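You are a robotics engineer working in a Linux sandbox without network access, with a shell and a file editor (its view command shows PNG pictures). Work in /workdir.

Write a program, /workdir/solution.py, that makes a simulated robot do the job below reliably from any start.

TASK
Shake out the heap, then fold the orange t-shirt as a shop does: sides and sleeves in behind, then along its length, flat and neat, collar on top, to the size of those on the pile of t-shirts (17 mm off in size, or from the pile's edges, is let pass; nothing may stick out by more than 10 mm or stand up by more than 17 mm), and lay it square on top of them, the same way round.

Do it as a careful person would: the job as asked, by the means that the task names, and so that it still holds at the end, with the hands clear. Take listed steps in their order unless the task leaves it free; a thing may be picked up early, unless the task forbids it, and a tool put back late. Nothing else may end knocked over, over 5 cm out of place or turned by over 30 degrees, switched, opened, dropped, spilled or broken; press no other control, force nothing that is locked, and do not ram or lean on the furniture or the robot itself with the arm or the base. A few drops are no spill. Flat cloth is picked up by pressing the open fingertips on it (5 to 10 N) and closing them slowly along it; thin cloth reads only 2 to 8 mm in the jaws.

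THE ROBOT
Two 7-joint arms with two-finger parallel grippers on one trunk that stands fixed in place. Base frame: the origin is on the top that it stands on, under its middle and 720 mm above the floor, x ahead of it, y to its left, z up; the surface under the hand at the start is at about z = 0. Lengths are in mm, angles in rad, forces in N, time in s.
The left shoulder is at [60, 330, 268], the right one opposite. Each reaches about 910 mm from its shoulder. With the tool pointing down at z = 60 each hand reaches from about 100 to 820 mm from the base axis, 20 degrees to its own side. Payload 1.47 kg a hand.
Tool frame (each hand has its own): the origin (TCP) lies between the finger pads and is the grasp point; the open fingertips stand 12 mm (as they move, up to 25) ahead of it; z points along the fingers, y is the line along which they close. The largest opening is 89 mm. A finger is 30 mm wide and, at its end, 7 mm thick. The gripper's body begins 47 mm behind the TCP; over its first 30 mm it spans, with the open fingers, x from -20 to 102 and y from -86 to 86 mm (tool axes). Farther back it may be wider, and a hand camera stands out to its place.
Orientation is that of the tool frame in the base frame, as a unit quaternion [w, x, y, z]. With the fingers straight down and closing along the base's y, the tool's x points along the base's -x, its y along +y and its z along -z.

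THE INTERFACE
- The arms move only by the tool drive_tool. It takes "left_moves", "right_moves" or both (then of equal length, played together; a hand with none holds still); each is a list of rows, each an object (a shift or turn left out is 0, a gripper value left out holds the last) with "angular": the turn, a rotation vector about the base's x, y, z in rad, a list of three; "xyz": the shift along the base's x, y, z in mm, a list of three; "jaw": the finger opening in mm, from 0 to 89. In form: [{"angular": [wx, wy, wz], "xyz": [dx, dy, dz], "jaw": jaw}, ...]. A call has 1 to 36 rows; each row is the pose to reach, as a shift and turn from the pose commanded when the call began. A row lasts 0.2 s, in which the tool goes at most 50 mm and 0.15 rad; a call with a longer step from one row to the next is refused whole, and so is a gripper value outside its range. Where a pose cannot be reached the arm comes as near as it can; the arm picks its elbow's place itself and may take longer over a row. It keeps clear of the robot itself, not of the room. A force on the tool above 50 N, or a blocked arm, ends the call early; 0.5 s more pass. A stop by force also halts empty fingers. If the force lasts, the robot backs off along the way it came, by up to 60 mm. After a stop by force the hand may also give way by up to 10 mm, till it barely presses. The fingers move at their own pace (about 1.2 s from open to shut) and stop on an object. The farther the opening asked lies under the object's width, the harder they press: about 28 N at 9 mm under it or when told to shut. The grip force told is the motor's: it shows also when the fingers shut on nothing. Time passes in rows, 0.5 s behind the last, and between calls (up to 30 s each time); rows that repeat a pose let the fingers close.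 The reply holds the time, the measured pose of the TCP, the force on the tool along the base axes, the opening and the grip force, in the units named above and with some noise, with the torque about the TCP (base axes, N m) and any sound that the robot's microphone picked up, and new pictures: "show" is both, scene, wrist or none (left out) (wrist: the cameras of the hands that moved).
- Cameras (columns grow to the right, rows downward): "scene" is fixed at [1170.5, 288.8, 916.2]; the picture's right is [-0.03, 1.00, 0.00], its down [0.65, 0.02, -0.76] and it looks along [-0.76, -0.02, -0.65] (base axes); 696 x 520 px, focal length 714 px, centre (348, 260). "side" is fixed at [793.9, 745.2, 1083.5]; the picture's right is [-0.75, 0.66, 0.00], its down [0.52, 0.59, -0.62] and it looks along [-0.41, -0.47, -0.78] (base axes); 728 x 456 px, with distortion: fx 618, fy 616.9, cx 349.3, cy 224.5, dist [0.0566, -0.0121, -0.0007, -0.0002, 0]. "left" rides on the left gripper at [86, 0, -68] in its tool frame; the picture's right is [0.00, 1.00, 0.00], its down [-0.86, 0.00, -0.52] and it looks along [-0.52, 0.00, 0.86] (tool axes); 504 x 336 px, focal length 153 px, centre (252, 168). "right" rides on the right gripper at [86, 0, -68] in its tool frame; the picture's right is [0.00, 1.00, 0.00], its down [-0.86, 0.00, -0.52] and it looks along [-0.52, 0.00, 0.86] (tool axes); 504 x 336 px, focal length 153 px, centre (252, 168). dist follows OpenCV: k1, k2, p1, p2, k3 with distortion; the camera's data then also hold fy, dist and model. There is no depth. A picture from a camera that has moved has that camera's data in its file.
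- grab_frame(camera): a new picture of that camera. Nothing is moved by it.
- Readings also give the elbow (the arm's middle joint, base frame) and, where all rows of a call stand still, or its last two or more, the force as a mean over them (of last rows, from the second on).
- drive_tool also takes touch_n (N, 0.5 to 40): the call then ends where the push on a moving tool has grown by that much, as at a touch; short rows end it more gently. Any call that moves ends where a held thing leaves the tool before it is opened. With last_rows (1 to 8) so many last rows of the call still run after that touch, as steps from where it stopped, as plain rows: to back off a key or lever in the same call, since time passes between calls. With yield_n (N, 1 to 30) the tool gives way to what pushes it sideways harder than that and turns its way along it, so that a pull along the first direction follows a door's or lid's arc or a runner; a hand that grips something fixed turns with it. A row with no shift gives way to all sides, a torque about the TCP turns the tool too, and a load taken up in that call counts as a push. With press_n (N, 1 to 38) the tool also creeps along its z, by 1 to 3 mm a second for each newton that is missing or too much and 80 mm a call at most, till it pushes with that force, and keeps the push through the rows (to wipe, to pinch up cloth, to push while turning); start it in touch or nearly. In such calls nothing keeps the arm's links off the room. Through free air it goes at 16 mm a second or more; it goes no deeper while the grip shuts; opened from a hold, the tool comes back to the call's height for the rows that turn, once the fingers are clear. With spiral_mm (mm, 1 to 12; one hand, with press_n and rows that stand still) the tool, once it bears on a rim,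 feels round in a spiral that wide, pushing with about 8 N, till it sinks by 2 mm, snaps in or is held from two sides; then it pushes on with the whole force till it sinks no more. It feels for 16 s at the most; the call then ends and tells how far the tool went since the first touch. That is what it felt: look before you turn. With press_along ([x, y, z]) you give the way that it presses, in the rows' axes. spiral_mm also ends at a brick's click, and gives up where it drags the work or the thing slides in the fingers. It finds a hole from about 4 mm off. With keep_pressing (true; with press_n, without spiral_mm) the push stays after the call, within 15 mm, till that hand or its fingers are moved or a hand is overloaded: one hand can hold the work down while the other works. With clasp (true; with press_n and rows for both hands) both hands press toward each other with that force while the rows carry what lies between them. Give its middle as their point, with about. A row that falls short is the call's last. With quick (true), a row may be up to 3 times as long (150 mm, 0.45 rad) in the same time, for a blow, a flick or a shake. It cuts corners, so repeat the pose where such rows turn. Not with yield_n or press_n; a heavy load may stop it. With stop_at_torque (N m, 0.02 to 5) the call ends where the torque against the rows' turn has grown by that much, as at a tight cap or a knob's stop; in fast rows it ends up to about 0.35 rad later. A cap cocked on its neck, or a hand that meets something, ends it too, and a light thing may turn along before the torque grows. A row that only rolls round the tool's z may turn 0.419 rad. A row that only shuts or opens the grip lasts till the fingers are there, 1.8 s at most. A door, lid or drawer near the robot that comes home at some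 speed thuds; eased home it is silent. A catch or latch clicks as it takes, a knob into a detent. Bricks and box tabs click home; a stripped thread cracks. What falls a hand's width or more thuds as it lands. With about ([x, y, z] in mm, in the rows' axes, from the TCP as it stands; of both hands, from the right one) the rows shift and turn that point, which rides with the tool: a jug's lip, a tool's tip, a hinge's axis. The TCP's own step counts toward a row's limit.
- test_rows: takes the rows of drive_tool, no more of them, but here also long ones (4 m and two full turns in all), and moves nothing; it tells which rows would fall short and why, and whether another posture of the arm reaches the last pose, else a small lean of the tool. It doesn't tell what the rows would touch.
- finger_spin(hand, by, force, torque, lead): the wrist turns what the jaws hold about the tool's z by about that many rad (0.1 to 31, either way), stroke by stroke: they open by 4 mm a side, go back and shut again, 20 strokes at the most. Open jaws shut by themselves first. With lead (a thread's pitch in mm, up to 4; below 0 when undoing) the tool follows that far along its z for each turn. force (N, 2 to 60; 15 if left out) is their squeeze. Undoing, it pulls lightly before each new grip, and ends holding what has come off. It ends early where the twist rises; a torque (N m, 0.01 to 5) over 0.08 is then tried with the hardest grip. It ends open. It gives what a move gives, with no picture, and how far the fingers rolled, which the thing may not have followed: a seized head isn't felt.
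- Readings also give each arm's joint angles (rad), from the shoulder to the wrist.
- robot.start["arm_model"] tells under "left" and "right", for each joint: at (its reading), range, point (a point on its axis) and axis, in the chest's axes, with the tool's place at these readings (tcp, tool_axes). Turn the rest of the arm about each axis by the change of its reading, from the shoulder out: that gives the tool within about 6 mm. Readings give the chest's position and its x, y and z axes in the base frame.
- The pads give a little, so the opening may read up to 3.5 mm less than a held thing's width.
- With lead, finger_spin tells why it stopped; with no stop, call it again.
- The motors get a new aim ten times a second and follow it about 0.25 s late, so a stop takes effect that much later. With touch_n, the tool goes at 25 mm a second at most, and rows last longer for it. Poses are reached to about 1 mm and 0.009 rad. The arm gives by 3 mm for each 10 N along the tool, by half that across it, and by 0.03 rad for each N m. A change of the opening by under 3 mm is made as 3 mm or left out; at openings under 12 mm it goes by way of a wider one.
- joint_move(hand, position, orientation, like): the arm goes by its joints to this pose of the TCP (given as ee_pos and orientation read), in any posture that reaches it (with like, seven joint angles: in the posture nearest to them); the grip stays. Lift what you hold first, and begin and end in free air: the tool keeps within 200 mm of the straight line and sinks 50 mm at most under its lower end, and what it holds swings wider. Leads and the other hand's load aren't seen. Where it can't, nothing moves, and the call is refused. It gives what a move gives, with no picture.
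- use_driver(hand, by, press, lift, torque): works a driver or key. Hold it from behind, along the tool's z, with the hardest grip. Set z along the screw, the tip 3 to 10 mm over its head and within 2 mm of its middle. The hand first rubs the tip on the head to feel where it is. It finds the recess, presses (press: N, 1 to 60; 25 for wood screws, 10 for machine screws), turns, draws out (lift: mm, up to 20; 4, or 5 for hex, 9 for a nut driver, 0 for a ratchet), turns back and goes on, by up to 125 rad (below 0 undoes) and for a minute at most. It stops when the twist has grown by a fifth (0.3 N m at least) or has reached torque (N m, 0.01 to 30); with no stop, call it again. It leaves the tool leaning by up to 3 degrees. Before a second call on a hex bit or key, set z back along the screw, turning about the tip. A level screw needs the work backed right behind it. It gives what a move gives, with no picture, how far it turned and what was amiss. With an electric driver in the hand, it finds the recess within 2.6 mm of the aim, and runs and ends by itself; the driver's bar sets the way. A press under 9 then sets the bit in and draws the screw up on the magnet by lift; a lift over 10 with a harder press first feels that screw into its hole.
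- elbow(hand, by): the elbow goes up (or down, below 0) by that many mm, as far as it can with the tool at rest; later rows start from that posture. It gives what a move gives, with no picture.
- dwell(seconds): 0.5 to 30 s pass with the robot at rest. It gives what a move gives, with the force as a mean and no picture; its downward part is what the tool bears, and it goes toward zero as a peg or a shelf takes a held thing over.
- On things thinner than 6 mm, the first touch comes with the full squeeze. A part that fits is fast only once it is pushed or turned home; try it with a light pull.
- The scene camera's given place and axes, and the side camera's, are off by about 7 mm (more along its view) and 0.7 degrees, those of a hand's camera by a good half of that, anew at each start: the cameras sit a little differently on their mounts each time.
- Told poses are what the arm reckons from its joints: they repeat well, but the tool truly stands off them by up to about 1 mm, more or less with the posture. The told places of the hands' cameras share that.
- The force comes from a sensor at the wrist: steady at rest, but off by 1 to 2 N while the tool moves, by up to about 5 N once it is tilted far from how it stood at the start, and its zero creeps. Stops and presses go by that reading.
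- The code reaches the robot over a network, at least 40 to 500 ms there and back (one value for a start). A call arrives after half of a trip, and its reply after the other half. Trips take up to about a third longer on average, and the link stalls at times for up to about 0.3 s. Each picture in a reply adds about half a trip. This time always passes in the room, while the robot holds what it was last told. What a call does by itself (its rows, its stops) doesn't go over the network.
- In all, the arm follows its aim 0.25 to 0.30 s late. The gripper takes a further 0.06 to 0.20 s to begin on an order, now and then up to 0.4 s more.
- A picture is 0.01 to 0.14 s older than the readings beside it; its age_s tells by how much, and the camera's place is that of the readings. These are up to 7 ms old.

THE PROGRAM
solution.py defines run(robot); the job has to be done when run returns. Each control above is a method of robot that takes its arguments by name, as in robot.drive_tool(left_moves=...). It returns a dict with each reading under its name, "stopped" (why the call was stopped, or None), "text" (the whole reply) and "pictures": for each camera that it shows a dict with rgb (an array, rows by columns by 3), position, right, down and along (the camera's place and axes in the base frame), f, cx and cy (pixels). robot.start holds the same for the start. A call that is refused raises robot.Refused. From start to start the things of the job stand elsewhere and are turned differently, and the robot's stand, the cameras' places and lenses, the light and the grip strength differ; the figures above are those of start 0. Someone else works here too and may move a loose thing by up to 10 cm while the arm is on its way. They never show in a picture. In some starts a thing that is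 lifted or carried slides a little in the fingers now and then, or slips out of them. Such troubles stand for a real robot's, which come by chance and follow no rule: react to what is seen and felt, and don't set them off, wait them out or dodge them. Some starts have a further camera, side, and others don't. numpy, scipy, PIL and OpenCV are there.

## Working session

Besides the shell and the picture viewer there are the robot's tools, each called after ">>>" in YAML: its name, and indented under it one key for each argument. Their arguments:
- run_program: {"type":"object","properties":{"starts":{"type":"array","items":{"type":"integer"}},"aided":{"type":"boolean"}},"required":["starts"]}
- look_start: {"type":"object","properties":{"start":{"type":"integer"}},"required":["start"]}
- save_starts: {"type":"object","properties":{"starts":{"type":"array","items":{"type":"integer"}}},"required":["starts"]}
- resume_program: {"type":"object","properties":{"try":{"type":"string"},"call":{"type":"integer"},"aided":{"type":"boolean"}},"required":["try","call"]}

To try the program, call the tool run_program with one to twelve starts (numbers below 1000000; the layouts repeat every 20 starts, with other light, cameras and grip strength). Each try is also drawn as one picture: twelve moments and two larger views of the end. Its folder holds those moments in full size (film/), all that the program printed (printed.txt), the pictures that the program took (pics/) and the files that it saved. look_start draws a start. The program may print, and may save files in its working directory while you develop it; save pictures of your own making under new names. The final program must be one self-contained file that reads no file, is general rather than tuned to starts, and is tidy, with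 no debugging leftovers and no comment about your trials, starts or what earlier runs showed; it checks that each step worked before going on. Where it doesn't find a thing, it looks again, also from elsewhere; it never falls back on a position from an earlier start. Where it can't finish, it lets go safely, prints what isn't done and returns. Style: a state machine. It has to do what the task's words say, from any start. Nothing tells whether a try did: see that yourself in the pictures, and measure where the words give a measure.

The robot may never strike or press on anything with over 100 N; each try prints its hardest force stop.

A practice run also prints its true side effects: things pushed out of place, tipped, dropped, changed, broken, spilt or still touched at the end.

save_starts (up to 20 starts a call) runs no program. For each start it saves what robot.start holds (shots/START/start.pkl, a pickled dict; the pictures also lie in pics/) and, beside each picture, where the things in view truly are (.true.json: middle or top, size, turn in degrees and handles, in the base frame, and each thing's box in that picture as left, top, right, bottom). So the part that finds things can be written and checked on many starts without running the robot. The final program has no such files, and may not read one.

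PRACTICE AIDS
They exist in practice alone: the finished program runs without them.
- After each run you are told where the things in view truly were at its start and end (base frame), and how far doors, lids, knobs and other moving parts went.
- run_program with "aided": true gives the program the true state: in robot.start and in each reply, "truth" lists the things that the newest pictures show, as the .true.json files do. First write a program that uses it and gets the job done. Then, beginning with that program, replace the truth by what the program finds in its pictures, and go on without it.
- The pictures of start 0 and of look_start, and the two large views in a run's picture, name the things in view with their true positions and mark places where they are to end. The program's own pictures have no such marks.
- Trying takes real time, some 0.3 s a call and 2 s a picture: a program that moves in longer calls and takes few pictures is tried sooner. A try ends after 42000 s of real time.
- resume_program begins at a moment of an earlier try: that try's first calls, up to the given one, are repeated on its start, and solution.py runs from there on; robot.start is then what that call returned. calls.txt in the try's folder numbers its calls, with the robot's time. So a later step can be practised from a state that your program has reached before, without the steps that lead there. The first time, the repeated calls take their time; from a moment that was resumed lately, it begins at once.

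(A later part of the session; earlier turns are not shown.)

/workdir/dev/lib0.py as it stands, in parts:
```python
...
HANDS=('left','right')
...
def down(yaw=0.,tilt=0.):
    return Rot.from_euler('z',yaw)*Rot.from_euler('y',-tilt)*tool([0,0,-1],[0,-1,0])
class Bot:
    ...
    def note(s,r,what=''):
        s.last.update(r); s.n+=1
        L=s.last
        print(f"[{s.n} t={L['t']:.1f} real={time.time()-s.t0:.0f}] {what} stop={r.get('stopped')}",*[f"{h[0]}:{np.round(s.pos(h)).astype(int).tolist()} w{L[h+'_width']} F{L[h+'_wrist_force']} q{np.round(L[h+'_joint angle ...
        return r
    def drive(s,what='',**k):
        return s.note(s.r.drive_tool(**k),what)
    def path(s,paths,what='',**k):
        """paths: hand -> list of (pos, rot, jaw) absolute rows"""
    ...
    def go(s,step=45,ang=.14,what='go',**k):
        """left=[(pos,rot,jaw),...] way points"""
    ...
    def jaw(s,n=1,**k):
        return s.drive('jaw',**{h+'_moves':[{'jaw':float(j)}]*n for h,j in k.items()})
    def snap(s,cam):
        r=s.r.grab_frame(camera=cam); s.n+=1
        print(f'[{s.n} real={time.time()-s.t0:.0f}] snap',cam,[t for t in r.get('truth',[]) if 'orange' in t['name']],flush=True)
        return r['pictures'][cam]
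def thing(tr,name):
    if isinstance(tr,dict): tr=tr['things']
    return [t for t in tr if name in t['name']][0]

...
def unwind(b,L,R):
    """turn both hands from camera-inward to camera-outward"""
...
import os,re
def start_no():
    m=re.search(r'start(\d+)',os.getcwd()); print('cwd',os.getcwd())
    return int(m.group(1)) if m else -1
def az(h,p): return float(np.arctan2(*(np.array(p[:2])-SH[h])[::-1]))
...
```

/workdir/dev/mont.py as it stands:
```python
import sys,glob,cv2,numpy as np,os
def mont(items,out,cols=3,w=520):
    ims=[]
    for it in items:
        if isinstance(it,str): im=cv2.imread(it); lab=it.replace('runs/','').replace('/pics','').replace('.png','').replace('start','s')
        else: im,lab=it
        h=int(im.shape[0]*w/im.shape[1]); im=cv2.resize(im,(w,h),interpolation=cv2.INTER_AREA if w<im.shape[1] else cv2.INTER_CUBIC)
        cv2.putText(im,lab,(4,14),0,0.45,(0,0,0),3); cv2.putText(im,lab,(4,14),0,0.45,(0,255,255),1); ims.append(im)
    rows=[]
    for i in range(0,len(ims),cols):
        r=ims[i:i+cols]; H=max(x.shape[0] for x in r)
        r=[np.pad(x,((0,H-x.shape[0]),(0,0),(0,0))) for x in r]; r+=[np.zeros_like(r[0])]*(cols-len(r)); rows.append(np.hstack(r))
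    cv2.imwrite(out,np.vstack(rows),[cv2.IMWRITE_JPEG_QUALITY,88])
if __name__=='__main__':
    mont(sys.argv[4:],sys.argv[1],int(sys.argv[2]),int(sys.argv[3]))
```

View /workdir/view/a.jpg

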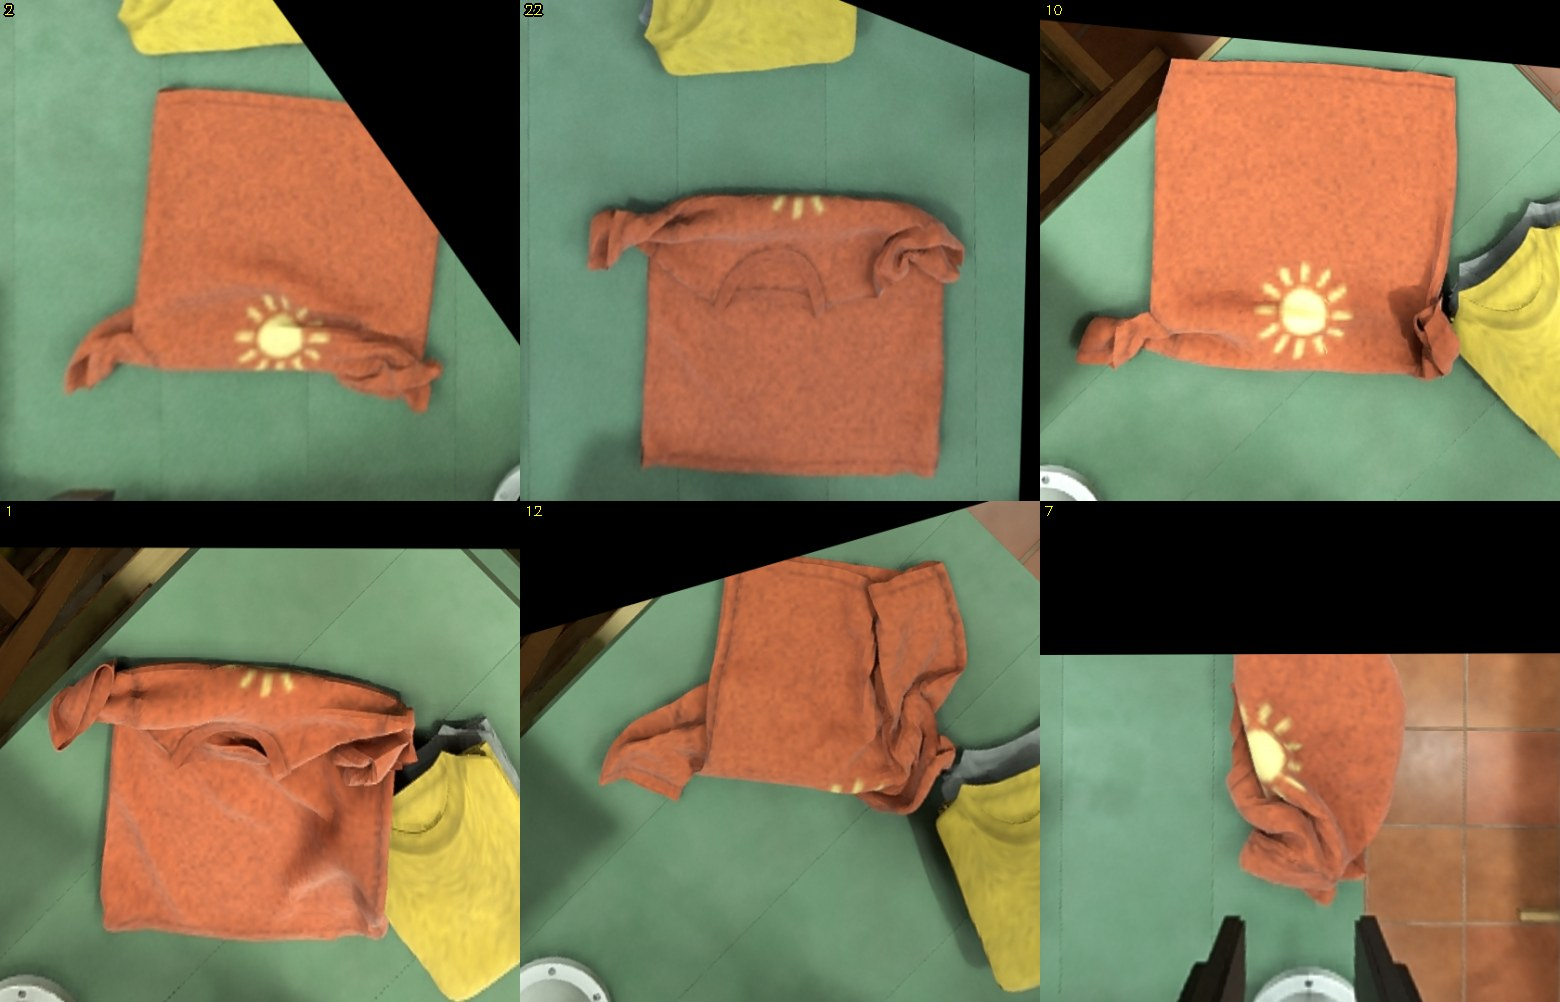

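View /workdir/view/b.jpg

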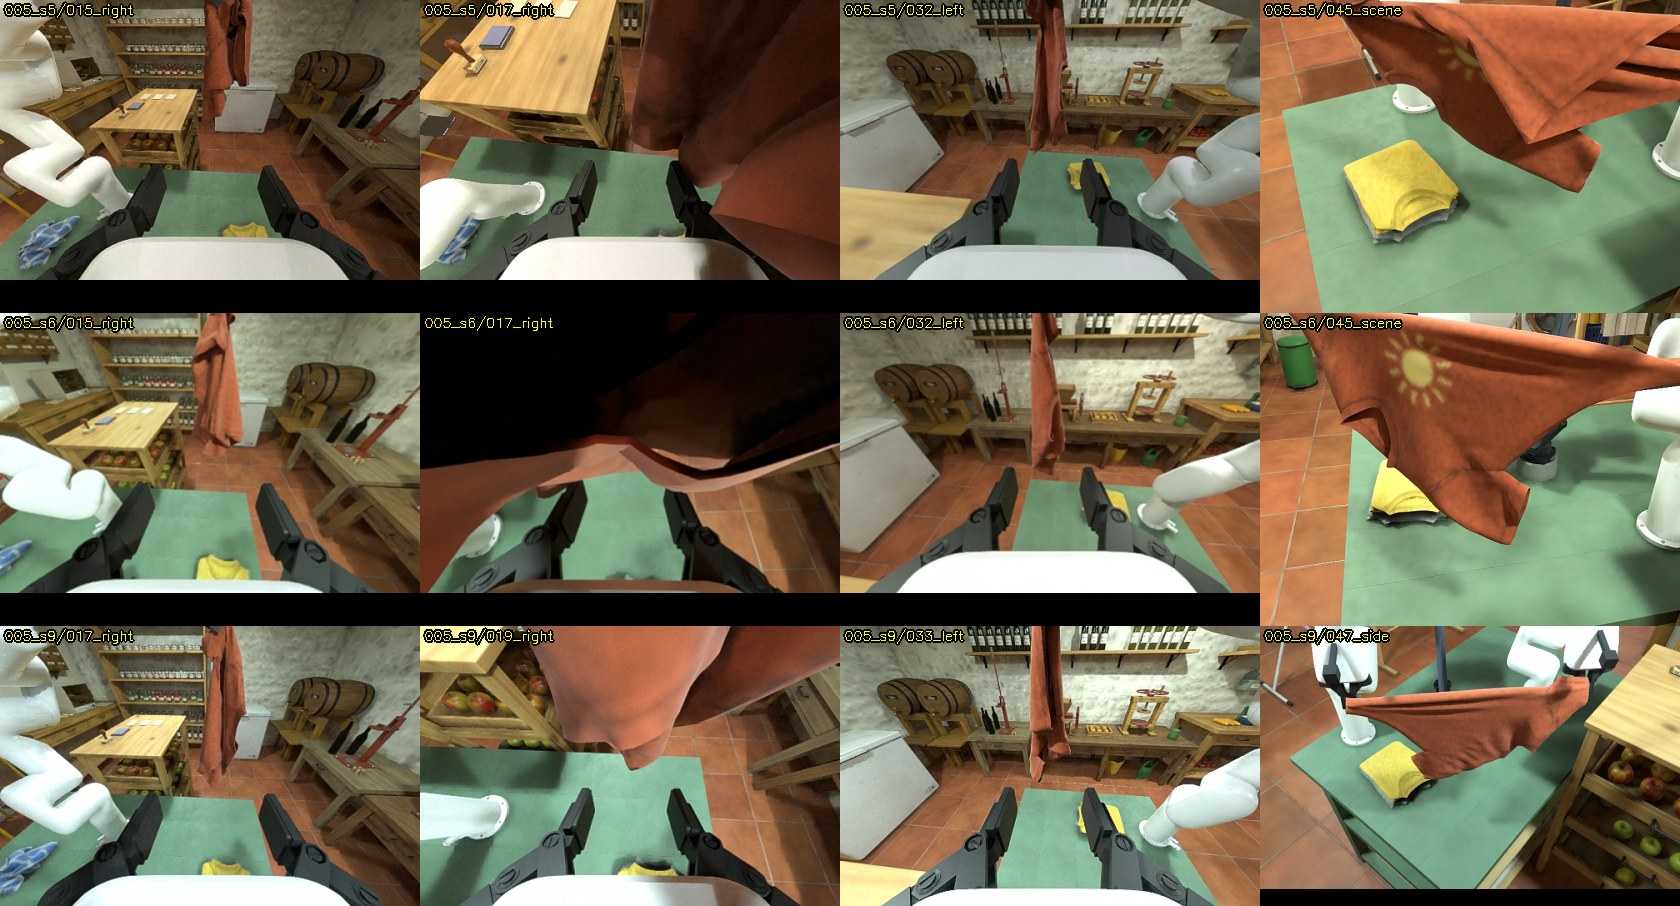

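```bash
cd /workdir; for s in 7 8 11 2 22 27 1 12 5 6 9; do echo == $s; grep -B1 -A1 -E '\] pinch' runs/005_start$s/printed.txt | grep -E '^\[' | sed -E 's/ q\[[^]]*\]//g; s/ real=[0-9]*//' | cut -c1-230; done | grep -v snap | head -60; grep -vE '^\[|joints allow|cwd|^$' runs/005_start*/printed.txt | cut -c1-200 | head
```

```text
== 7
[5 t=9.8] go stop=None l:[727, 365, 285] w88.8 F[-0.1, 0.0, -0.4] r:[603, 214, 35] w35.5 F[-0.2, 0.3, 0.3]
[6 t=18.1] pinch stop=None l:[727, 365, 285] w88.8 F[-0.1, 0.0, -0.3] r:[609, 217, 32] w8.0 F[0.4, -1.1, 6.9]
[9 t=22.2] go stop=stopped in row 3 (left hand): the arm was blocked; the commanded pose is now the measured one l:[723, 322, 148] w36.0 F[0.2, 0.8, -0.1] r:[546, 100, 152] w4.8 F[-0.1, 0.5, 0.0]
[10 t=23.9] pinch stop=stopped in row 5 (left hand): the arm was blocked (upper arm on something outside); the commanded pose is now the measured one l:[723, 319, 142] w22.0 F[-0.1, 0.0, -0.2] r:[546, 100, 152] w4.8 F[-0.1, 0.4, 0
== 8
[5 t=11.8] go stop=None l:[613, 38, 300] w88.8 F[0.2, 0.0, -0.1] r:[441, 7, 36] w24.0 F[0.5, -1.4, 8.4]
[6 t=15.1] pinch stop=None l:[613, 38, 300] w88.8 F[0.1, 0.0, 0.0] r:[441, 7, 35] w0.8 F[0.7, -0.5, 7.1]
[9 t=19.3] go stop=None l:[530, -16, 33] w24.4 F[0.0, 0.0, 0.7] r:[378, -116, 157] w0.8 F[0.1, 0.4, -0.2]
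[10 t=23.0] pinch stop=None l:[531, -16, 27] w2.4 F[-1.3, 0.1, 6.3] r:[378, -116, 157] w0.8 F[0.4, 0.4, -0.2]
== 11
[4 t=9.4] go stop=None l:[404, 28, 35] w41.0 F[0.7, 1.8, 9.6] r:[300, -300, 380] w88.9 F[0.0, 0.2, 0.1]
[5 t=13.3] pinch stop=None l:[404, 29, 38] w8.6 F[0.7, 1.9, 7.6] r:[300, -300, 380] w88.9 F[0.2, 0.3, 0.0]
== 2
[5 t=10.2] go stop=None l:[723, 388, 295] w88.8 F[-0.2, -0.3, -0.2] r:[602, 205, 34] w35.5 F[0.5, 0.6, -0.5]
[6 t=18.4] pinch stop=None l:[723, 388, 295] w88.8 F[0.0, -0.4, 0.0] r:[607, 208, 32] w5.9 F[1.0, -0.2, 6.6]
[9 t=22.9] go stop=None l:[627, 307, 32] w35.5 F[-0.1, -0.3, 0.0] r:[544, 89, 152] w4.4 F[0.2, 0.3, -0.9]
[10 t=31.0] pinch stop=None l:[628, 306, 28] w5.9 F[-0.5, -2.0, 6.6] r:[544, 89, 152] w4.4 F[0.4, 0.3, -0.7]
== 22
[5 t=10.0] go stop=None l:[722, 389, 295] w88.8 F[-0.3, -0.3, 0.3] r:[603, 206, 32] w50.0 F[0.1, 0.1, 0.9]
[6 t=18.3] pinch stop=None l:[722, 389, 295] w88.8 F[-0.2, -0.3, 0.4] r:[608, 208, 31] w7.2 F[1.0, -0.9, 7.4]
[9 t=22.5] go stop=None l:[638, 312, 29] w50.0 F[0.1, 0.2, 0.4] r:[544, 89, 153] w6.8 F[0.0, 0.2, -0.1]
[10 t=31.0] pinch stop=None l:[640, 311, 28] w6.8 F[-1.4, -1.3, 7.0] r:[544, 89, 153] w6.8 F[0.0, 0.2, -0.2]
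== 27
[5 t=11.4] go stop=None l:[728, 365, 286] w88.7 F[-0.1, -0.1, 0.0] r:[604, 214, 36] w23.6 F[-0.1, 0.1, 0.5]
[6 t=18.6] pinch stop=None l:[728, 365, 286] w88.7 F[0.1, -0.2, 0.1] r:[608, 218, 32] w2.0 F[-0.3, -1.0, 6.4]
[9 t=24.2] go stop=None l:[663, 324, 32] w23.9 F[0.1, -0.1, 0.1] r:[546, 99, 152] w1.6 F[0.3, 0.2, -0.2]
[10 t=32.1] pinch stop=None l:[663, 323, 27] w4.3 F[-1.1, 0.2, 6.4] r:[546, 99, 152] w1.6 F[0.3, 0.2, -0.3]
== 1
[5 t=11.8] go stop=None l:[625, 31, 301] w88.9 F[-0.1, -0.1, 0.7] r:[455, 14, 35] w36.3 F[-0.1, -0.8, 7.5]
[6 t=15.3] pinch stop=None l:[625, 31, 301] w88.9 F[-0.1, -0.1, 0.5] r:[455, 14, 34] w2.0 F[0.8, -0.4, 7.0]
[9 t=20.1] go stop=None l:[532, 14, 31] w36.1 F[0.4, 0.3, 0.0] r:[392, -106, 157] w2.0 F[-0.1, 0.3, -0.1]
[10 t=28.2] pinch stop=None l:[532, 13, 27] w7.9 F[-1.2, -0.1, 7.4] r:[392, -106, 157] w2.0 F[0.0, 0.4, -0.1]
== 12
[5 t=12.5] go stop=None l:[619, 25, 301] w88.8 F[-0.1, -0.2, -0.1] r:[449, 0, 31] w61.3 F[1.5, 0.0, 6.8]
[6 t=16.3] pinch stop=None l:[619, 25, 301] w88.8 F[0.0, -0.1, -0.1] r:[449, 1, 36] w7.6 F[2.1, -0.2, 7.7]
[9 t=21.1] go stop=None l:[507, -5, 27] w59.9 F[-0.4, -0.5, 0.3] r:[382, -122, 156] w5.1 F[-0.2, 0.0, -0.1]
[10 t=25.3] pinch stop=None l:[508, -7, 27] w3.5 F[-1.8, 0.5, 7.1] r:[382, -122, 156] w5.1 F[-0.2, 0.0, -0.1]
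== 5
[4 t=8.8] go stop=None l:[518, -67, 34] w40.3 F[-0.9, 1.5, 9.4] r:[300, -300, 380] w88.8 F[-0.1, 0.1, 0.1]
[5 t=12.6] pinch stop=None l:[519, -66, 37] w10.1 F[0.2, 1.7, 7.4] r:[300, -300, 380] w88.8 F[0.1, 0.0, 0.0]
== 6
[4 t=10.7] go stop=None l:[334, 60, 35] w40.3 F[0.7, 1.1, 7.7] r:[300, -300, 380] w88.8 F[0.1, -0.1, 0.1]
[5 t=14.0] pinch stop=None l:[333, 60, 34] w4.3 F[1.0, 0.4, 6.8] r:[300, -300, 380] w88.8 F[-0.1, 0.0, 0.1]
== 9
[4 t=10.7] go stop=None l:[574, 25, 31] w39.6 F[-0.1, 0.2, 0.2] r:[300, -300, 380] w88.9 F[0.1, 0.0, -0.2]
[5 t=18.9] pinch stop=None l:[575, 24, 29] w7.9 F[-1.1, 0.7, 7.0] r:[300, -300, 380] w88.9 F[0.2, 0.1, -0.2]
runs/005_start7/printed.txt:the left upper arm leant on something, up to 59 N
runs/005_start7/printed.txt:hardest press of base, trunk or arm so far: 59 N
runs/005_start7/printed.txt:stops so far: 2
runs/005_start7/printed.txt:stopped in row 5 (left hand): the arm was blocked (upper arm on something outside); the commanded pose is now the measured one
```

```bash
cd /workdir; python3 - <<'EOF'
import sys; sys.path.insert(0,'dev')
from mont import *; from geo import *
it=[]
for s in (2,22,1,10,12,27):
    P=sorted(glob.glob(f'runs/005_start{s}/pics/*left.png')); Q=sorted(glob.glob(f'runs/005_start{s}/pics/*right.png'))
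    it+=[P[-2],Q[-2]]
mont(it,'view/a.jpg',4,420)
EOF
```

```text
(no output)
```

View /workdir/view/a.jpg

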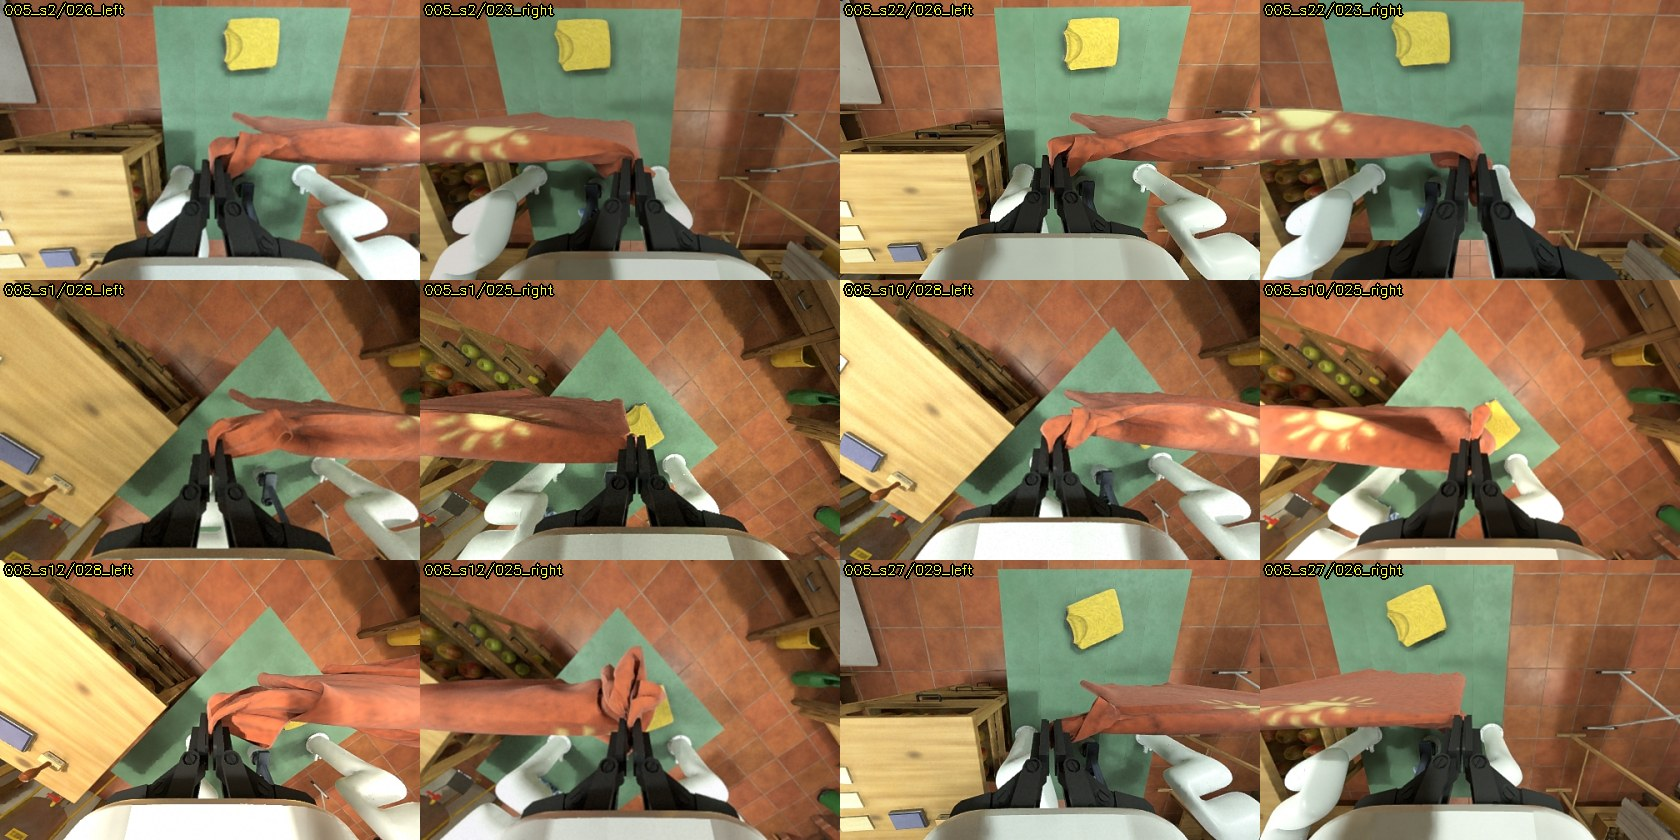

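```bash
cd /workdir; cat > dev/logwrap.py <<'EOF'
import json as _json, time as _time, os as _os, re as _re
import numpy as _np
def start_no():
    m=_re.search(r'start(\d+)',_os.getcwd())
    return int(m.group(1)) if m else -1
class Logged:
    """development only: writes every call and reply to log.jsonl"""
    def __init__(s,robot):
        s._r=robot; s.start=robot.start; s.Refused=robot.Refused; s._f=open('log.jsonl','w'); s._t=_time.time(); s._n=0
        s._w('start',{},robot.start)
    def _w(s,name,k,r):
        d={a:b for a,b in r.items() if a!='pictures'}
        d['pics']=list(r.get('pictures') or {})
        s._f.write(_json.dumps({'n':s._n,'call':name,'args':k,'real':round(_time.time()-s._t,1),'r':d},default=lambda o:o.tolist() if hasattr(o,'tolist') else str(o))+'\n'); s._f.flush()
    def say(s,*a):
        s._f.write(_json.dumps({'n':s._n,'call':'say','text':' '.join(str(x) for x in a)})+'\n'); s._f.flush()
    def __getattr__(s,name):
        f=getattr(s._r,name)
        def g(**k):
            try: r=f(**k)
            except s.Refused as e:
                s._w(name,k,{'refused':str(e)}); raise
            s._n+=1; s._w(name,k,r); return r
        return g
EOF
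python3 - <<'EOF'
s=open('/workdir/dev/lib0.py').read()
import re
a=s.index("        print(f\"[{s.n} t="); b=s.index("        return r\n",a)
s=s[:a]+s[b:]
a=s.index("        print(f'[{s.n} real="); b=s.index("        return r['pictures'][cam]",a)
s=s[:a]+s[b:]
a=s.index("def start_no"); b=s.index("def az(")
s=s[:a]+s[b:]
open('/workdir/dev/lib0.py','w').write(s)
EOF
cat > dev/e3.py <<'EOF'
def quat(R):
    q=R.as_quat(); return [float(q[3]),float(q[0]),float(q[1]),float(q[2])]
def run(robot):
    robot=Logged(robot); b=Bot(robot); s=start_no(); rng=np.random.default_rng(s)
    pile=np.array(thing(robot.start['truth'],'yellow')['centre'])
    b.go(left=((400,170,430),None),right=((400,-170,430),None))
    unwind(b,((430,170,450),0),((430,-170,450),0))
    b.snap('left'); b.snap('right'); b.snap('scene')
    b.go(right=((pile[0]+30,pile[1],240),down(az('right',pile),.25)),left=((430,300,450),down(0,.4)))
    b.snap('right'); b.snap('left')
    b.go(right=((430,-170,450),down()),left=((430,170,450),down()))
    if s in(0,1,3,4,13,14):
        for i in range(7):
            way={}
            for h,sg in(('left',1),('right',-1)):
                p=np.array([rng.uniform(300,600),sg*rng.uniform(110,260),rng.uniform(200,560)])
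                way[h]=(p,down(az(h,p)+rng.uniform(-1.2,1.2)*(i>2),rng.uniform(-.1,.5)))
            b.go(**way)
        b.snap('scene'); b.snap('side')
        b.note(robot.elbow(hand='left',by=100)); b.note(robot.elbow(hand='right',by=-60))
        b.go(right=((430,-170,450),down()),left=((430,170,450),down()))
        for q1 in (.4,-.3):
            try: b.note(robot.joint_move(hand='left',position=[480,120,300],orientation=quat(down(.3)),like=[q1,-.2,q1-.46,1.7,0,1.4,.7]))
            except robot.Refused: pass
        robot.test_rows(left_moves=[{'xyz':[600,0,0]}]); robot.test_rows(left_moves=[{'xyz':[0,-250,100]}])
    elif s in(2,7):
        b.go(left=((380,120,50),down()),right=((380,-120,50),down()))
        for j in ((89,60,40,20,0) if s==2 else (75,50,30,12)):
            b.go(left=((380,120,34),None,j),right=((380,-120,34),None,j)); b.jaw(left=j,right=j)
            for h in HANDS:
                b.drive(touch_n=3,**{h+'_moves':[{'xyz':[0,0,-2.*i]} for i in range(1,14)]})
                b.drive(**{h+'_moves':[{}]*2})
        for mode in range(4):
            b.go(left=((380,120,30),None,40))
            if mode==0: b.drive(press_n=7,left_moves=[{},{},{'jaw':0}])
            if mode==1: b.drive(press_n=7,left_moves=[{'jaw':j} for j in(40,40,27,14,0)])
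            if mode==2: b.drive(left_moves=[{'xyz':[0,0,-z],'jaw':j} for z,j in((6,40),(8,40),(7,30),(6.3,20),(5.8,10),(5.5,0),(5.5,0))])
            if mode==3: b.drive(left_moves=[{'xyz':[0,0,-z],'jaw':j} for z,j in((6,40),(8,40),(7,30),(6.3,20),(5.8,10),(5.5,0),(10,0),(-30,0))][:6]+[{'xyz':[0,0,30]}])
        b.go(left=((380,120,120),None,40),right=((380,-120,120),None,40))
        for d in (100,80,60,40,20):
            b.go(left=((380,d,120),None,40),right=((380,-d,120),None,40))
        b.go(left=((380,150,120),down(-1.57),40),right=((380,-150,120),down(1.57),40))
        for d in (120,100,80,60):
            b.go(left=((380,d,120),None,40),right=((380,-d,120),None,40))
        b.go(left=((380,150,120),None,40),right=((380,-150,120),None,40))
        b.go(left=((380,150,120),down(1.57),40),right=((380,-150,120),down(-1.57),40))
        for d in (80,60,40,20):
            b.go(left=((380,d,120),None,40),right=((380,-d,120),None,40))
        b.snap('scene'); b.snap('side')
EOF
cat dev/logwrap.py dev/lib0.py dev/e3.py > solution.py; python3 -m py_compile solution.py
```

```text
(no output)
```

>>> run_program:
  starts: [0,1,2,3,4,7,13,14]
  aided: true

```text
start 0: the program ran to its end; ended at 38 s after 25 calls; force stops 0; side effects: none; picture: runs/006_start0/film.png
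truly, at the start (base frame, mm): orange t-shirt middle [413.0, 303.0, 32.0], its own corners (two of the hem, then the upper outer ends) [[420.0, 224.0, 1.0], [410.0, 296.0, 1.0], [511.0, 355.0, 1.0], [338.0, 246.0, 1.0]], the middle of its top edge [434.0, 387.0, 5.0], 20% lying open; folded yellow t-shirt middle [435.0, -16.0, 31.0], turned -2.0 degrees; folded grey t-shirt middle [445.0, -5.0, 10.0], turned -5.0 degrees
truly, at the end (base frame, mm): orange t-shirt middle [413.0, 303.0, 32.0], its own corners (two of the hem, then the upper outer ends) [[420.0, 224.0, 1.0], [410.0, 296.0, 1.0], [511.0, 355.0, 1.0], [338.0, 246.0, 1.0]], the middle of its top edge [434.0, 387.0, 5.0], 20% lying open; folded yellow t-shirt middle [435.0, -16.0, 31.0], turned -2.0 degrees; folded grey t-shirt middle [445.0, -5.0, 10.0], turned -5.0 degrees

start 1: the program ran to its end; ended at 34 s after 25 calls; force stops 0; side effects: none; picture: runs/006_start1/film.png
truly, at the start (base frame, mm): orange t-shirt middle [534.0, 1.0, 32.0], its own corners (two of the hem, then the upper outer ends) [[481.0, -58.0, 1.0], [526.0, -1.0, 1.0], [638.0, -34.0, 1.0], [440.0, 16.0, 1.0]], the middle of its top edge [609.0, 44.0, 5.0], 21% lying open; folded yellow t-shirt middle [268.0, -135.0, 31.0], turned -57.0 degrees; folded grey t-shirt middle [282.0, -138.0, 10.0], turned -59.0 degrees; apple middle [387.0, 538.0, 79.0], turned 13.0 degrees
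truly, at the end (base frame, mm): orange t-shirt middle [534.0, 1.0, 32.0], its own corners (two of the hem, then the upper outer ends) [[481.0, -58.0, 1.0], [526.0, -1.0, 1.0], [638.0, -34.0, 1.0], [440.0, 16.0, 1.0]], the middle of its top edge [609.0, 44.0, 5.0], 21% lying open; folded yellow t-shirt middle [268.0, -135.0, 31.0], turned -57.0 degrees; folded grey t-shirt middle [282.0, -138.0, 10.0], turned -59.0 degrees

start 2: the program ran to its end; ended at 113 s after 67 calls; force stops 2, the hardest at 66 N; side effects: none; picture: runs/006_start2/film.png
truly, at the start (base frame, mm): orange t-shirt middle [658.0, 272.0, 32.0], its own corners (two of the hem, then the upper outer ends) [[683.0, 196.0, 1.0], [656.0, 264.0, 1.0], [741.0, 345.0, 1.0], [598.0, 199.0, 1.0]], the middle of its top edge [658.0, 359.0, 5.0], 21% lying open; apple middle [193.0, 554.0, 79.0], turned 58.0 degrees; folded yellow t-shirt middle [664.0, 16.0, 31.0], turned 2.0 degrees; folded grey t-shirt middle [670.0, 26.0, 10.0], turned -1.0 degrees; apple middle [189.0, 653.0, 78.0], turned -37.0 degrees; apple middle [97.0, 554.0, 76.0], turned -161.0 degrees; apple middle [192.0, 751.0, 76.0], turned -171.0 degrees; apple middle [97.0, 652.0, 78.0], turned 14.0 degrees
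truly, at the end (base frame, mm): orange t-shirt middle [658.0, 272.0, 32.0], its own corners (two of the hem, then the upper outer ends) [[683.0, 196.0, 1.0], [656.0, 264.0, 1.0], [741.0, 345.0, 1.0], [598.0, 199.0, 1.0]], the middle of its top edge [658.0, 359.0, 5.0], 21% lying open; folded yellow t-shirt middle [664.0, 16.0, 31.0], turned 2.0 degrees; folded grey t-shirt middle [670.0, 26.0, 10.0], turned -1.0 degrees

start 3: the program ran to its end; ended at 38 s after 25 calls; force stops 0; side effects: none; picture: runs/006_start3/film.png
truly, at the start (base frame, mm): orange t-shirt middle [400.0, 286.0, 32.0], its own corners (two of the hem, then the upper outer ends) [[406.0, 207.0, 1.0], [396.0, 279.0, 1.0], [497.0, 338.0, 1.0], [324.0, 229.0, 1.0]], the middle of its top edge [420.0, 370.0, 5.0], 21% lying open; folded yellow t-shirt middle [405.0, 4.0, 31.0], turned 0.0 degrees; folded grey t-shirt middle [414.0, 14.0, 10.0], turned -2.0 degrees
truly, at the end (base frame, mm): orange t-shirt middle [400.0, 286.0, 32.0], its own corners (two of the hem, then the upper outer ends) [[406.0, 207.0, 1.0], [396.0, 279.0, 1.0], [497.0, 338.0, 1.0], [324.0, 229.0, 1.0]], the middle of its top edge [420.0, 370.0, 5.0], 21% lying open; folded yellow t-shirt middle [405.0, 4.0, 31.0], turned 0.0 degrees; folded grey t-shirt middle [414.0, 14.0, 10.0], turned -2.0 degrees

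start 4: the program ran to its end; ended at 41 s after 25 calls; force stops 0; side effects: none; picture: runs/006_start4/film.png
truly, at the start (base frame, mm): orange t-shirt middle [443.0, 93.0, 32.0], its own corners (two of the hem, then the upper outer ends) [[381.0, 44.0, 1.0], [436.0, 92.0, 1.0], [541.0, 41.0, 1.0], [354.0, 125.0, 1.0]], the middle of its top edge [525.0, 123.0, 5.0], 21% lying open; folded yellow t-shirt middle [220.0, -87.0, 31.0], turned -24.0 degrees; folded grey t-shirt middle [231.0, -79.0, 10.0], turned -26.0 degrees; apple middle [316.0, 609.0, 79.0], turned 13.0 degrees; apple middle [383.0, 681.0, 78.0], turned -82.0 degrees
truly, at the end (base frame, mm): orange t-shirt middle [443.0, 93.0, 32.0], its own corners (two of the hem, then the upper outer ends) [[381.0, 44.0, 1.0], [436.0, 92.0, 1.0], [541.0, 41.0, 1.0], [354.0, 125.0, 1.0]], the middle of its top edge [525.0, 123.0, 5.0], 21% lying open; folded yellow t-shirt middle [220.0, -87.0, 31.0], turned -24.0 degrees; folded grey t-shirt middle [231.0, -79.0, 10.0], turned -26.0 degrees

start 7: the program ran to its end; ended at 100 s after 61 calls; force stops 3, the hardest at 66 N; side effects: none; picture: runs/006_start7/film.png
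truly, at the start (base frame, mm): orange t-shirt middle [668.0, 273.0, 32.0], its own corners (two of the hem, then the upper outer ends) [[681.0, 195.0, 1.0], [666.0, 266.0, 1.0], [761.0, 333.0, 1.0], [598.0, 210.0, 1.0]], the middle of its top edge [682.0, 359.0, 5.0], 21% lying open; folded yellow t-shirt middle [612.0, 12.0, 31.0], turned 20.0 degrees; folded grey t-shirt middle [614.0, 25.0, 10.0], turned 18.0 degrees; apple middle [193.0, 554.0, 79.0], turned 58.0 degrees; apple middle [189.0, 653.0, 78.0], turned -37.0 degrees
truly, at the end (base frame, mm): orange t-shirt middle [668.0, 273.0, 32.0], its own corners (two of the hem, then the upper outer ends) [[681.0, 195.0, 1.0], [666.0, 266.0, 1.0], [761.0, 333.0, 1.0], [598.0, 210.0, 1.0]], the middle of its top edge [682.0, 359.0, 5.0], 21% lying open; folded yellow t-shirt middle [612.0, 12.0, 31.0], turned 20.0 degrees; folded grey t-shirt middle [614.0, 25.0, 10.0], turned 18.0 degrees

start 13: the program ran to its end; ended at 48 s after 25 calls; force stops 0; side effects: none; picture: runs/006_start13/film.png
truly, at the start (base frame, mm): orange t-shirt middle [532.0, -255.0, 32.0], its own corners (two of the hem, then the upper outer ends) [[454.0, -270.0, 1.0], [525.0, -253.0, 1.0], [593.0, -347.0, 1.0], [468.0, -186.0, 1.0]], the middle of its top edge [618.0, -268.0, 5.0], 20% lying open; folded yellow t-shirt middle [268.0, -253.0, 31.0], turned -87.0 degrees; folded grey t-shirt middle [281.0, -259.0, 10.0], turned -89.0 degrees
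truly, at the end (base frame, mm): orange t-shirt middle [532.0, -255.0, 32.0], its own corners (two of the hem, then the upper outer ends) [[454.0, -270.0, 1.0], [525.0, -253.0, 1.0], [593.0, -347.0, 1.0], [468.0, -186.0, 1.0]], the middle of its top edge [618.0, -268.0, 5.0], 20% lying open; apple middle [804.0, 157.0, 79.0], turned -32.0 degrees; apple middle [804.0, 253.0, 76.0], turned 109.0 degrees

start 14: the program ran to its end; ended at 34 s after 25 calls; force stops 0; side effects: none; picture: runs/006_start14/film.png
truly, at the start (base frame, mm): orange t-shirt middle [459.0, 12.0, 32.0], its own corners (two of the hem, then the upper outer ends) [[392.0, -29.0, 1.0], [452.0, 12.0, 1.0], [550.0, -51.0, 1.0], [374.0, 54.0, 1.0]], the middle of its top edge [544.0, 32.0, 5.0], 20% lying open; folded yellow t-shirt middle [225.0, -164.0, 31.0], turned -39.0 degrees; folded grey t-shirt middle [237.0, -157.0, 10.0], turned -42.0 degrees; apple middle [316.0, 538.0, 79.0], turned 13.0 degrees; apple middle [383.0, 611.0, 78.0], turned -82.0 degrees
truly, at the end (base frame, mm): orange t-shirt middle [459.0, 12.0, 32.0], its own corners (two of the hem, then the upper outer ends) [[392.0, -29.0, 1.0], [452.0, 12.0, 1.0], [550.0, -51.0, 1.0], [374.0, 54.0, 1.0]], the middle of its top edge [544.0, 32.0, 5.0], 20% lying open
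```

```bash
cd /workdir; cat > dev/showlog.py <<'EOF'
import sys,json,numpy as np,re
def load(run): return [json.loads(l) for l in open(f'runs/{run}/log.jsonl')]
def show(run,a=0,b=999,q=False,hands=('left','right')):
    t0=0
    for e in load(run):
        if e['call']=='say':
            if a<=e['n']<=b: print('   #',e['text'])
            continue
        r=e['r']; t=r.get('t',t0)
        if a<=e['n']<=b:
            k=e['args']; n=len(k.get('left_moves') or k.get('right_moves') or [])
            ex={x:y for x,y in k.items() if 'moves' not in x and x not in('position','orientation','like')}
            s=f"{e['n']} {e['call'][:5]} {n or ''} {ex or ''} t={t:.1f}(+{t-t0:.1f})"
            for h in hands:
                if h+'_ee_pos' in r and (h+'_moves' in k or k.get('hand')==h):
                    s+=f" {h[0]}{[round(x,1) for x in r[h+'_ee_pos']]} w{r[h+'_width']} F{r.get(h+'_mean force',r[h+'_wrist_force'])}".replace(', ',',')
                    if q: s+=f" q{np.round(r[h+'_joint angles'],2).tolist()}".replace(', ',',')
            if r.get('stopped'): s+=' STOP '+r['stopped'][:90]
            if 'refused' in r: s+=' REFUSED '+r['refused'][:200]
            x=[l for l in r.get('text','').split('\n') if l and not re.match(r'(left|right)_|chest|t:|(left|right) joints allow|stopped|stops so|hardest',l)]
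            if x: s+=' | '+' | '.join(x)[:300]
            print(s)
        t0=t
if __name__=='__main__': show(sys.argv[1],*map(int,sys.argv[2:4]),q=len(sys.argv)>4)
EOF
python3 dev/showlog.py 006_start2 10 70 | cut -c1-250 | grep -v touch_n; python3 dev/showlog.py 006_start7 10 38 | grep 'drive 2 '|cut -c1-100; python3 dev/showlog.py 006_start0 18 30 q
```

```text
10 drive 10  t=19.5(+3.0) l[379.5,120.3,50.3] w88.8 F[0.0,-0.1,-0.1] r[379.3,-119.3,49.5] w88.8 F[0.0,-0.1,-0.5]
11 drive 1  t=20.4(+0.9) l[380.9,119.9,33.9] w88.8 F[0.2,-0.3,-0.1] r[380.6,-120.2,34.4] w88.8 F[0.3,-0.1,-0.3]
12 drive 1  t=21.4(+1.0) l[380.7,119.9,34.0] w88.8 F[-0.07,-0.17,0.02] r[380.6,-120.2,34.6] w88.8 F[0.23,-0.18,-0.26]
14 drive 2  t=25.7(+1.1) l[380.4,119.4,12.3] w88.8 F[0.04,-0.18,0.54]
16 drive 2  t=30.2(+1.2) r[380.7,-120.2,12.6] w88.8 F[0.38,-0.18,0.27]
17 drive 1  t=31.7(+1.5) l[380.2,120.5,34.5] w59.9 F[-0.3,-0.2,-0.1] r[379.4,-119.8,34.2] w59.9 F[0.3,0.2,-0.5]
18 drive 1  t=32.6(+0.9) l[380.1,120.4,34.4] w59.9 F[-0.04,-0.33,-0.16] r[379.3,-119.9,34.1] w59.9 F[0.27,0.01,-0.49]
20 drive 2  t=36.2(+1.1) l[380.2,119.9,21.4] w59.9 F[0.07,-0.43,0.3]
22 drive 2  t=39.7(+1.1) r[379.3,-120.3,21.2] w59.9 F[0.33,0.2,0.53]
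23 drive 1  t=41.2(+1.5) l[380.0,120.0,33.7] w40.0 F[0.2,-0.3,-0.4] r[380.3,-119.4,33.6] w40.0 F[0.2,-0.1,-0.6]
24 drive 1  t=42.2(+1.0) l[380.0,120.1,33.7] w40.0 F[0.01,-0.24,-0.23] r[380.3,-119.5,33.5] w40.0 F[0.3,0.08,-0.51]
26 drive 2  t=45.4(+1.1) l[380.4,120.3,24.3] w40.0 F[-0.01,-0.29,0.16]
28 drive 2  t=48.6(+1.1) r[380.1,-119.3,24.4] w40.0 F[-0.07,-0.04,0.14]
29 drive 1  t=50.1(+1.5) l[380.1,119.6,34.0] w20.0 F[0.0,-0.2,-0.2] r[379.6,-119.8,33.4] w20.0 F[0.3,-0.1,-0.3]
30 drive 1  t=51.1(+1.0) l[380.1,119.6,34.0] w20.0 F[0.07,-0.33,-0.31] r[379.5,-119.8,33.3] w20.0 F[0.33,0.02,-0.43]
32 drive 2  t=54.1(+1.1) l[379.8,120.0,25.6] w20.0 F[-0.07,-0.34,0.07]
34 drive 2  t=57.1(+1.1) r[379.4,-119.9,25.3] w20.0 F[0.24,-0.28,0.24]
35 drive 1  t=58.6(+1.5) l[379.4,119.9,33.8] w0.0 F[0.1,-0.3,-0.2] r[380.2,-120.0,33.8] w0.0 F[0.4,0.7,-0.4]
36 drive 1  t=59.6(+1.0) l[379.3,119.9,33.7] w0.0 F[0.03,-0.22,-0.14] r[380.2,-120.0,33.7] w0.0 F[0.33,0.36,-0.55]
38 drive 2  t=62.7(+1.1) l[379.9,119.9,24.7] w0.0 F[0.12,-0.34,0.01]
40 drive 2  t=65.9(+1.1) r[379.9,-119.6,24.7] w0.0 F[0.01,0.28,0.08]
41 drive 1  t=66.8(+0.9) l[380.0,120.2,29.6] w40.0 F[0.1,0.1,-0.2]
42 drive 3 {'press_n': 7} t=68.8(+2.0) l[379.8,119.9,24.8] w0.0 F[-0.46,-0.13,1.49]
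43 drive 1  t=70.3(+1.5) l[379.8,120.1,28.9] w40.0 F[0.0,-0.2,-0.2]
44 drive 5 {'press_n': 7} t=74.0(+3.7) l[380.1,120.0,24.6] w0.0 F[-1.11,0.14,6.2]
45 drive 1  t=75.5(+1.5) l[380.0,120.1,28.4] w40.0 F[-0.1,-0.3,-0.5]
46 drive 7  t=83.5(+8.0) l[380.1,119.6,24.7] w0.0 F[-0.2,-0.8,5.2]
47 drive 1  t=85.0(+1.5) l[379.6,121.1,28.3] w40.0 F[0.0,-0.3,-0.2]
48 drive 7  t=88.1(+3.1) l[379.6,121.3,57.7] w0.0 F[0.2,-0.2,-0.4] STOP stopped in row 7 (left hand): the held thing left the tool; the commanded pose is now the 
49 drive 3  t=89.6(+1.5) l[380.1,119.9,120.5] w40.0 F[0.0,0.0,-0.1] r[379.8,-120.0,120.0] w40.0 F[0.5,-0.2,-0.5]
50 drive 1  t=90.5(+0.9) l[380.4,99.6,120.2] w40.0 F[0.0,-0.1,-0.1] r[379.9,-100.3,119.9] w40.0 F[0.5,0.5,0.0]
51 drive 1  t=91.5(+1.0) l[379.5,80.5,119.9] w40.0 F[0.1,0.2,-0.3] r[380.8,-79.7,120.0] w40.0 F[0.5,0.3,0.2]
52 drive 1  t=92.5(+1.0) l[381.2,67.7,116.7] w37.4 F[-1.4,19.0,0.7] r[380.9,-68.8,116.3] w37.4 F[1.7,-18.8,-1.2]
53 drive 1  t=93.5(+1.0) l[384.6,66.7,112.9] w39.2 F[-0.2,5.1,-0.2] r[382.9,-69.2,112.7] w39.2 F[0.6,-4.9,0.0] STOP stopped in row 1 (left hand): the arm was blocked (hand on the other arm); the commanded p
54 drive 2  t=94.6(+1.1) l[387.4,65.8,108.3] w39.2 F[0.1,5.5,0.3] r[384.6,-69.2,108.1] w39.2 F[0.6,-5.1,-0.3] STOP stopped in row 2 (left hand): the arm was blocked (hand on the other arm); the commanded p | left hand out of reach, approached as far 
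55 drive 12  t=97.8(+3.2) l[378.6,148.2,121.1] w40.0 F[0.1,-0.1,0.1] r[379.4,-147.9,121.3] w40.0 F[0.2,0.3,-0.3]
56 drive 1  t=98.8(+1.0) l[380.6,119.7,119.8] w40.0 F[0.1,0.3,-0.2] r[379.9,-120.3,119.7] w40.0 F[-0.3,0.1,-0.6]
57 drive 1  t=99.7(+0.9) l[380.6,105.8,118.2] w40.0 F[0.1,14.2,-0.7] r[381.2,-105.4,118.4] w40.0 F[0.7,-13.7,0.0]
58 drive 1  t=100.9(+1.2) l[385.9,99.8,114.2] w40.0 F[-0.7,0.0,-0.7] r[385.0,-99.5,114.8] w40.0 F[0.5,0.1,0.0] STOP stopped in row 1 (right hand): the force on the tool passed its limit at 57 N (the reading
59 drive 1  t=102.0(+1.1) l[387.6,94.4,111.6] w40.0 F[-0.5,-0.4,-0.2] r[386.7,-95.8,111.7] w40.0 F[-0.3,0.2,-0.4] STOP stopped in row 1 (left hand): the force on the tool passed its limit at 66 N (the readings
60 drive 2  t=103.2(+1.2) l[378.9,151.3,120.3] w40.0 F[-0.3,0.0,-0.6] r[380.0,-151.5,120.1] w40.0 F[0.5,0.2,-0.2]
61 drive 22  t=108.3(+5.1) l[380.5,150.4,119.9] w40.0 F[-0.1,-0.2,-0.5] r[380.6,-150.1,120.3] w40.0 F[0.2,0.4,0.1]
62 drive 2  t=109.4(+1.1) l[379.9,79.5,120.2] w40.0 F[0.1,0.0,0.1] r[380.1,-79.2,120.0] w40.0 F[0.1,0.1,0.0]
63 drive 1  t=110.4(+1.0) l[379.8,60.3,119.8] w40.0 F[0.1,0.1,-0.3] r[379.8,-60.7,120.0] w40.0 F[0.4,-0.1,-0.3]
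64 drive 1  t=111.3(+0.9) l[383.6,53.7,116.3] w40.0 F[4.4,25.8,-4.6] r[385.2,-48.6,115.4] w40.0 F[-3.4,-25.5,4.4]
65 drive 1  t=112.1(+0.8) l[383.4,52.6,116.2] w40.0 F[-0.1,0.6,0.0] r[387.0,-46.9,115.2] w40.0 F[-0.3,0.1,0.2] STOP stopped in row 1 (left hand): the arm was blocked (hand on the other arm); the commanded p | left hand out of reach, approached as far
66 grab_  {'camera': 'scene'} t=112.1(+0.0) | taken
67 grab_  {'camera': 'side'} t=112.1(+0.0) | taken
14 drive 2  t=24.4(+1.1) l[380.4,120.5,17.4] w74.8 F[0.03,-0.62,0.94]
16 drive 2  t=28.2(+1.1) r[379.4,-120.2,17.7] w74.8 F[-0.08,-0.2,0.97]
20 drive 2  t=33.9(+1.1) l[380.1,119.9,23.1] w50.0 F[0.46,-0.32,0.46]
22 drive 2  t=37.2(+1.1) r[379.5,-119.8,23.3] w50.0 F[0.08,0.11,0.31]
26 drive 2  t=42.6(+1.1) l[379.7,120.3,25.0] w30.0 F[0.24,-0.21,0.28]
28 drive 2  t=45.8(+1.1) r[380.0,-120.0,25.1] w30.0 F[-0.37,0.15,0.56]
32 drive 2  t=51.2(+1.1) l[380.1,120.4,25.2] w12.0 F[0.11,-0.18,0.31]
34 drive 2  t=54.2(+1.1) r[380.0,-120.5,25.2] w12.0 F[-0.5,0.03,0.58]
18 grab_  {'camera': 'side'} t=30.7(+0.0) | taken
19 elbow  {'hand': 'left', 'by': 100} t=32.1(+1.4) l[420.7,139.8,231.9] w88.8 F[0.2,0.5,0.1] q[-0.17,-0.32,0.61,2.32,0.21,1.02,0.02] | left hand out of reach, approached as far as the arm can: row 1
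20 elbow  {'hand': 'right', 'by': -60} t=33.0(+0.9) r[484.2,-144.6,531.7] w88.8 F[0.1,-0.3,-0.1] q[0.34,0.48,0.21,0.41,-0.11,2.3,0.4] | right hand out of reach, approached as far as the arm can: row 1
21 drive 5  t=34.9(+1.9) l[429.8,170.1,449.9] w88.8 F[-0.3,0.3,0.2] q[-0.25,-0.21,0.55,1.58,0.11,1.74,0.31] r[430.1,-170.5,450.2] w88.8 F[0.0,-0.2,-0.1] q[0.18,-0.18,0.19,1.59,0.04,1.73,0.37]
22 joint  {'hand': 'left'} t=36.6(+1.7) l[479.8,120.0,299.8] w88.8 F[-0.1,0.6,0.1] q[0.37,-0.04,0.09,1.87,0.0,1.3,0.76]
23 joint  {'hand': 'left'} t=37.4(+0.8) l[479.8,120.2,300.0] w88.8 F[0.1,0.7,0.1] q[0.37,-0.04,0.09,1.87,0.0,1.3,0.75]
24 test_ 1  t=37.4(+0.0) | left hand would fall short: row 1 (row 1: the arm is stretched; short by 392.0 mm and 0.0 rad; no clear posture reaches the last pose from here)
25 test_ 1  t=37.4(+0.0) | left hand would fall short: row 1 (row 1: the arm would meet the other arm; short by 39.0 mm and 0.0 rad; no clear posture reaches the last pose from here; it does with the tool turned by [-0.244, -0.471, 0.0] rad about the base axes)
```

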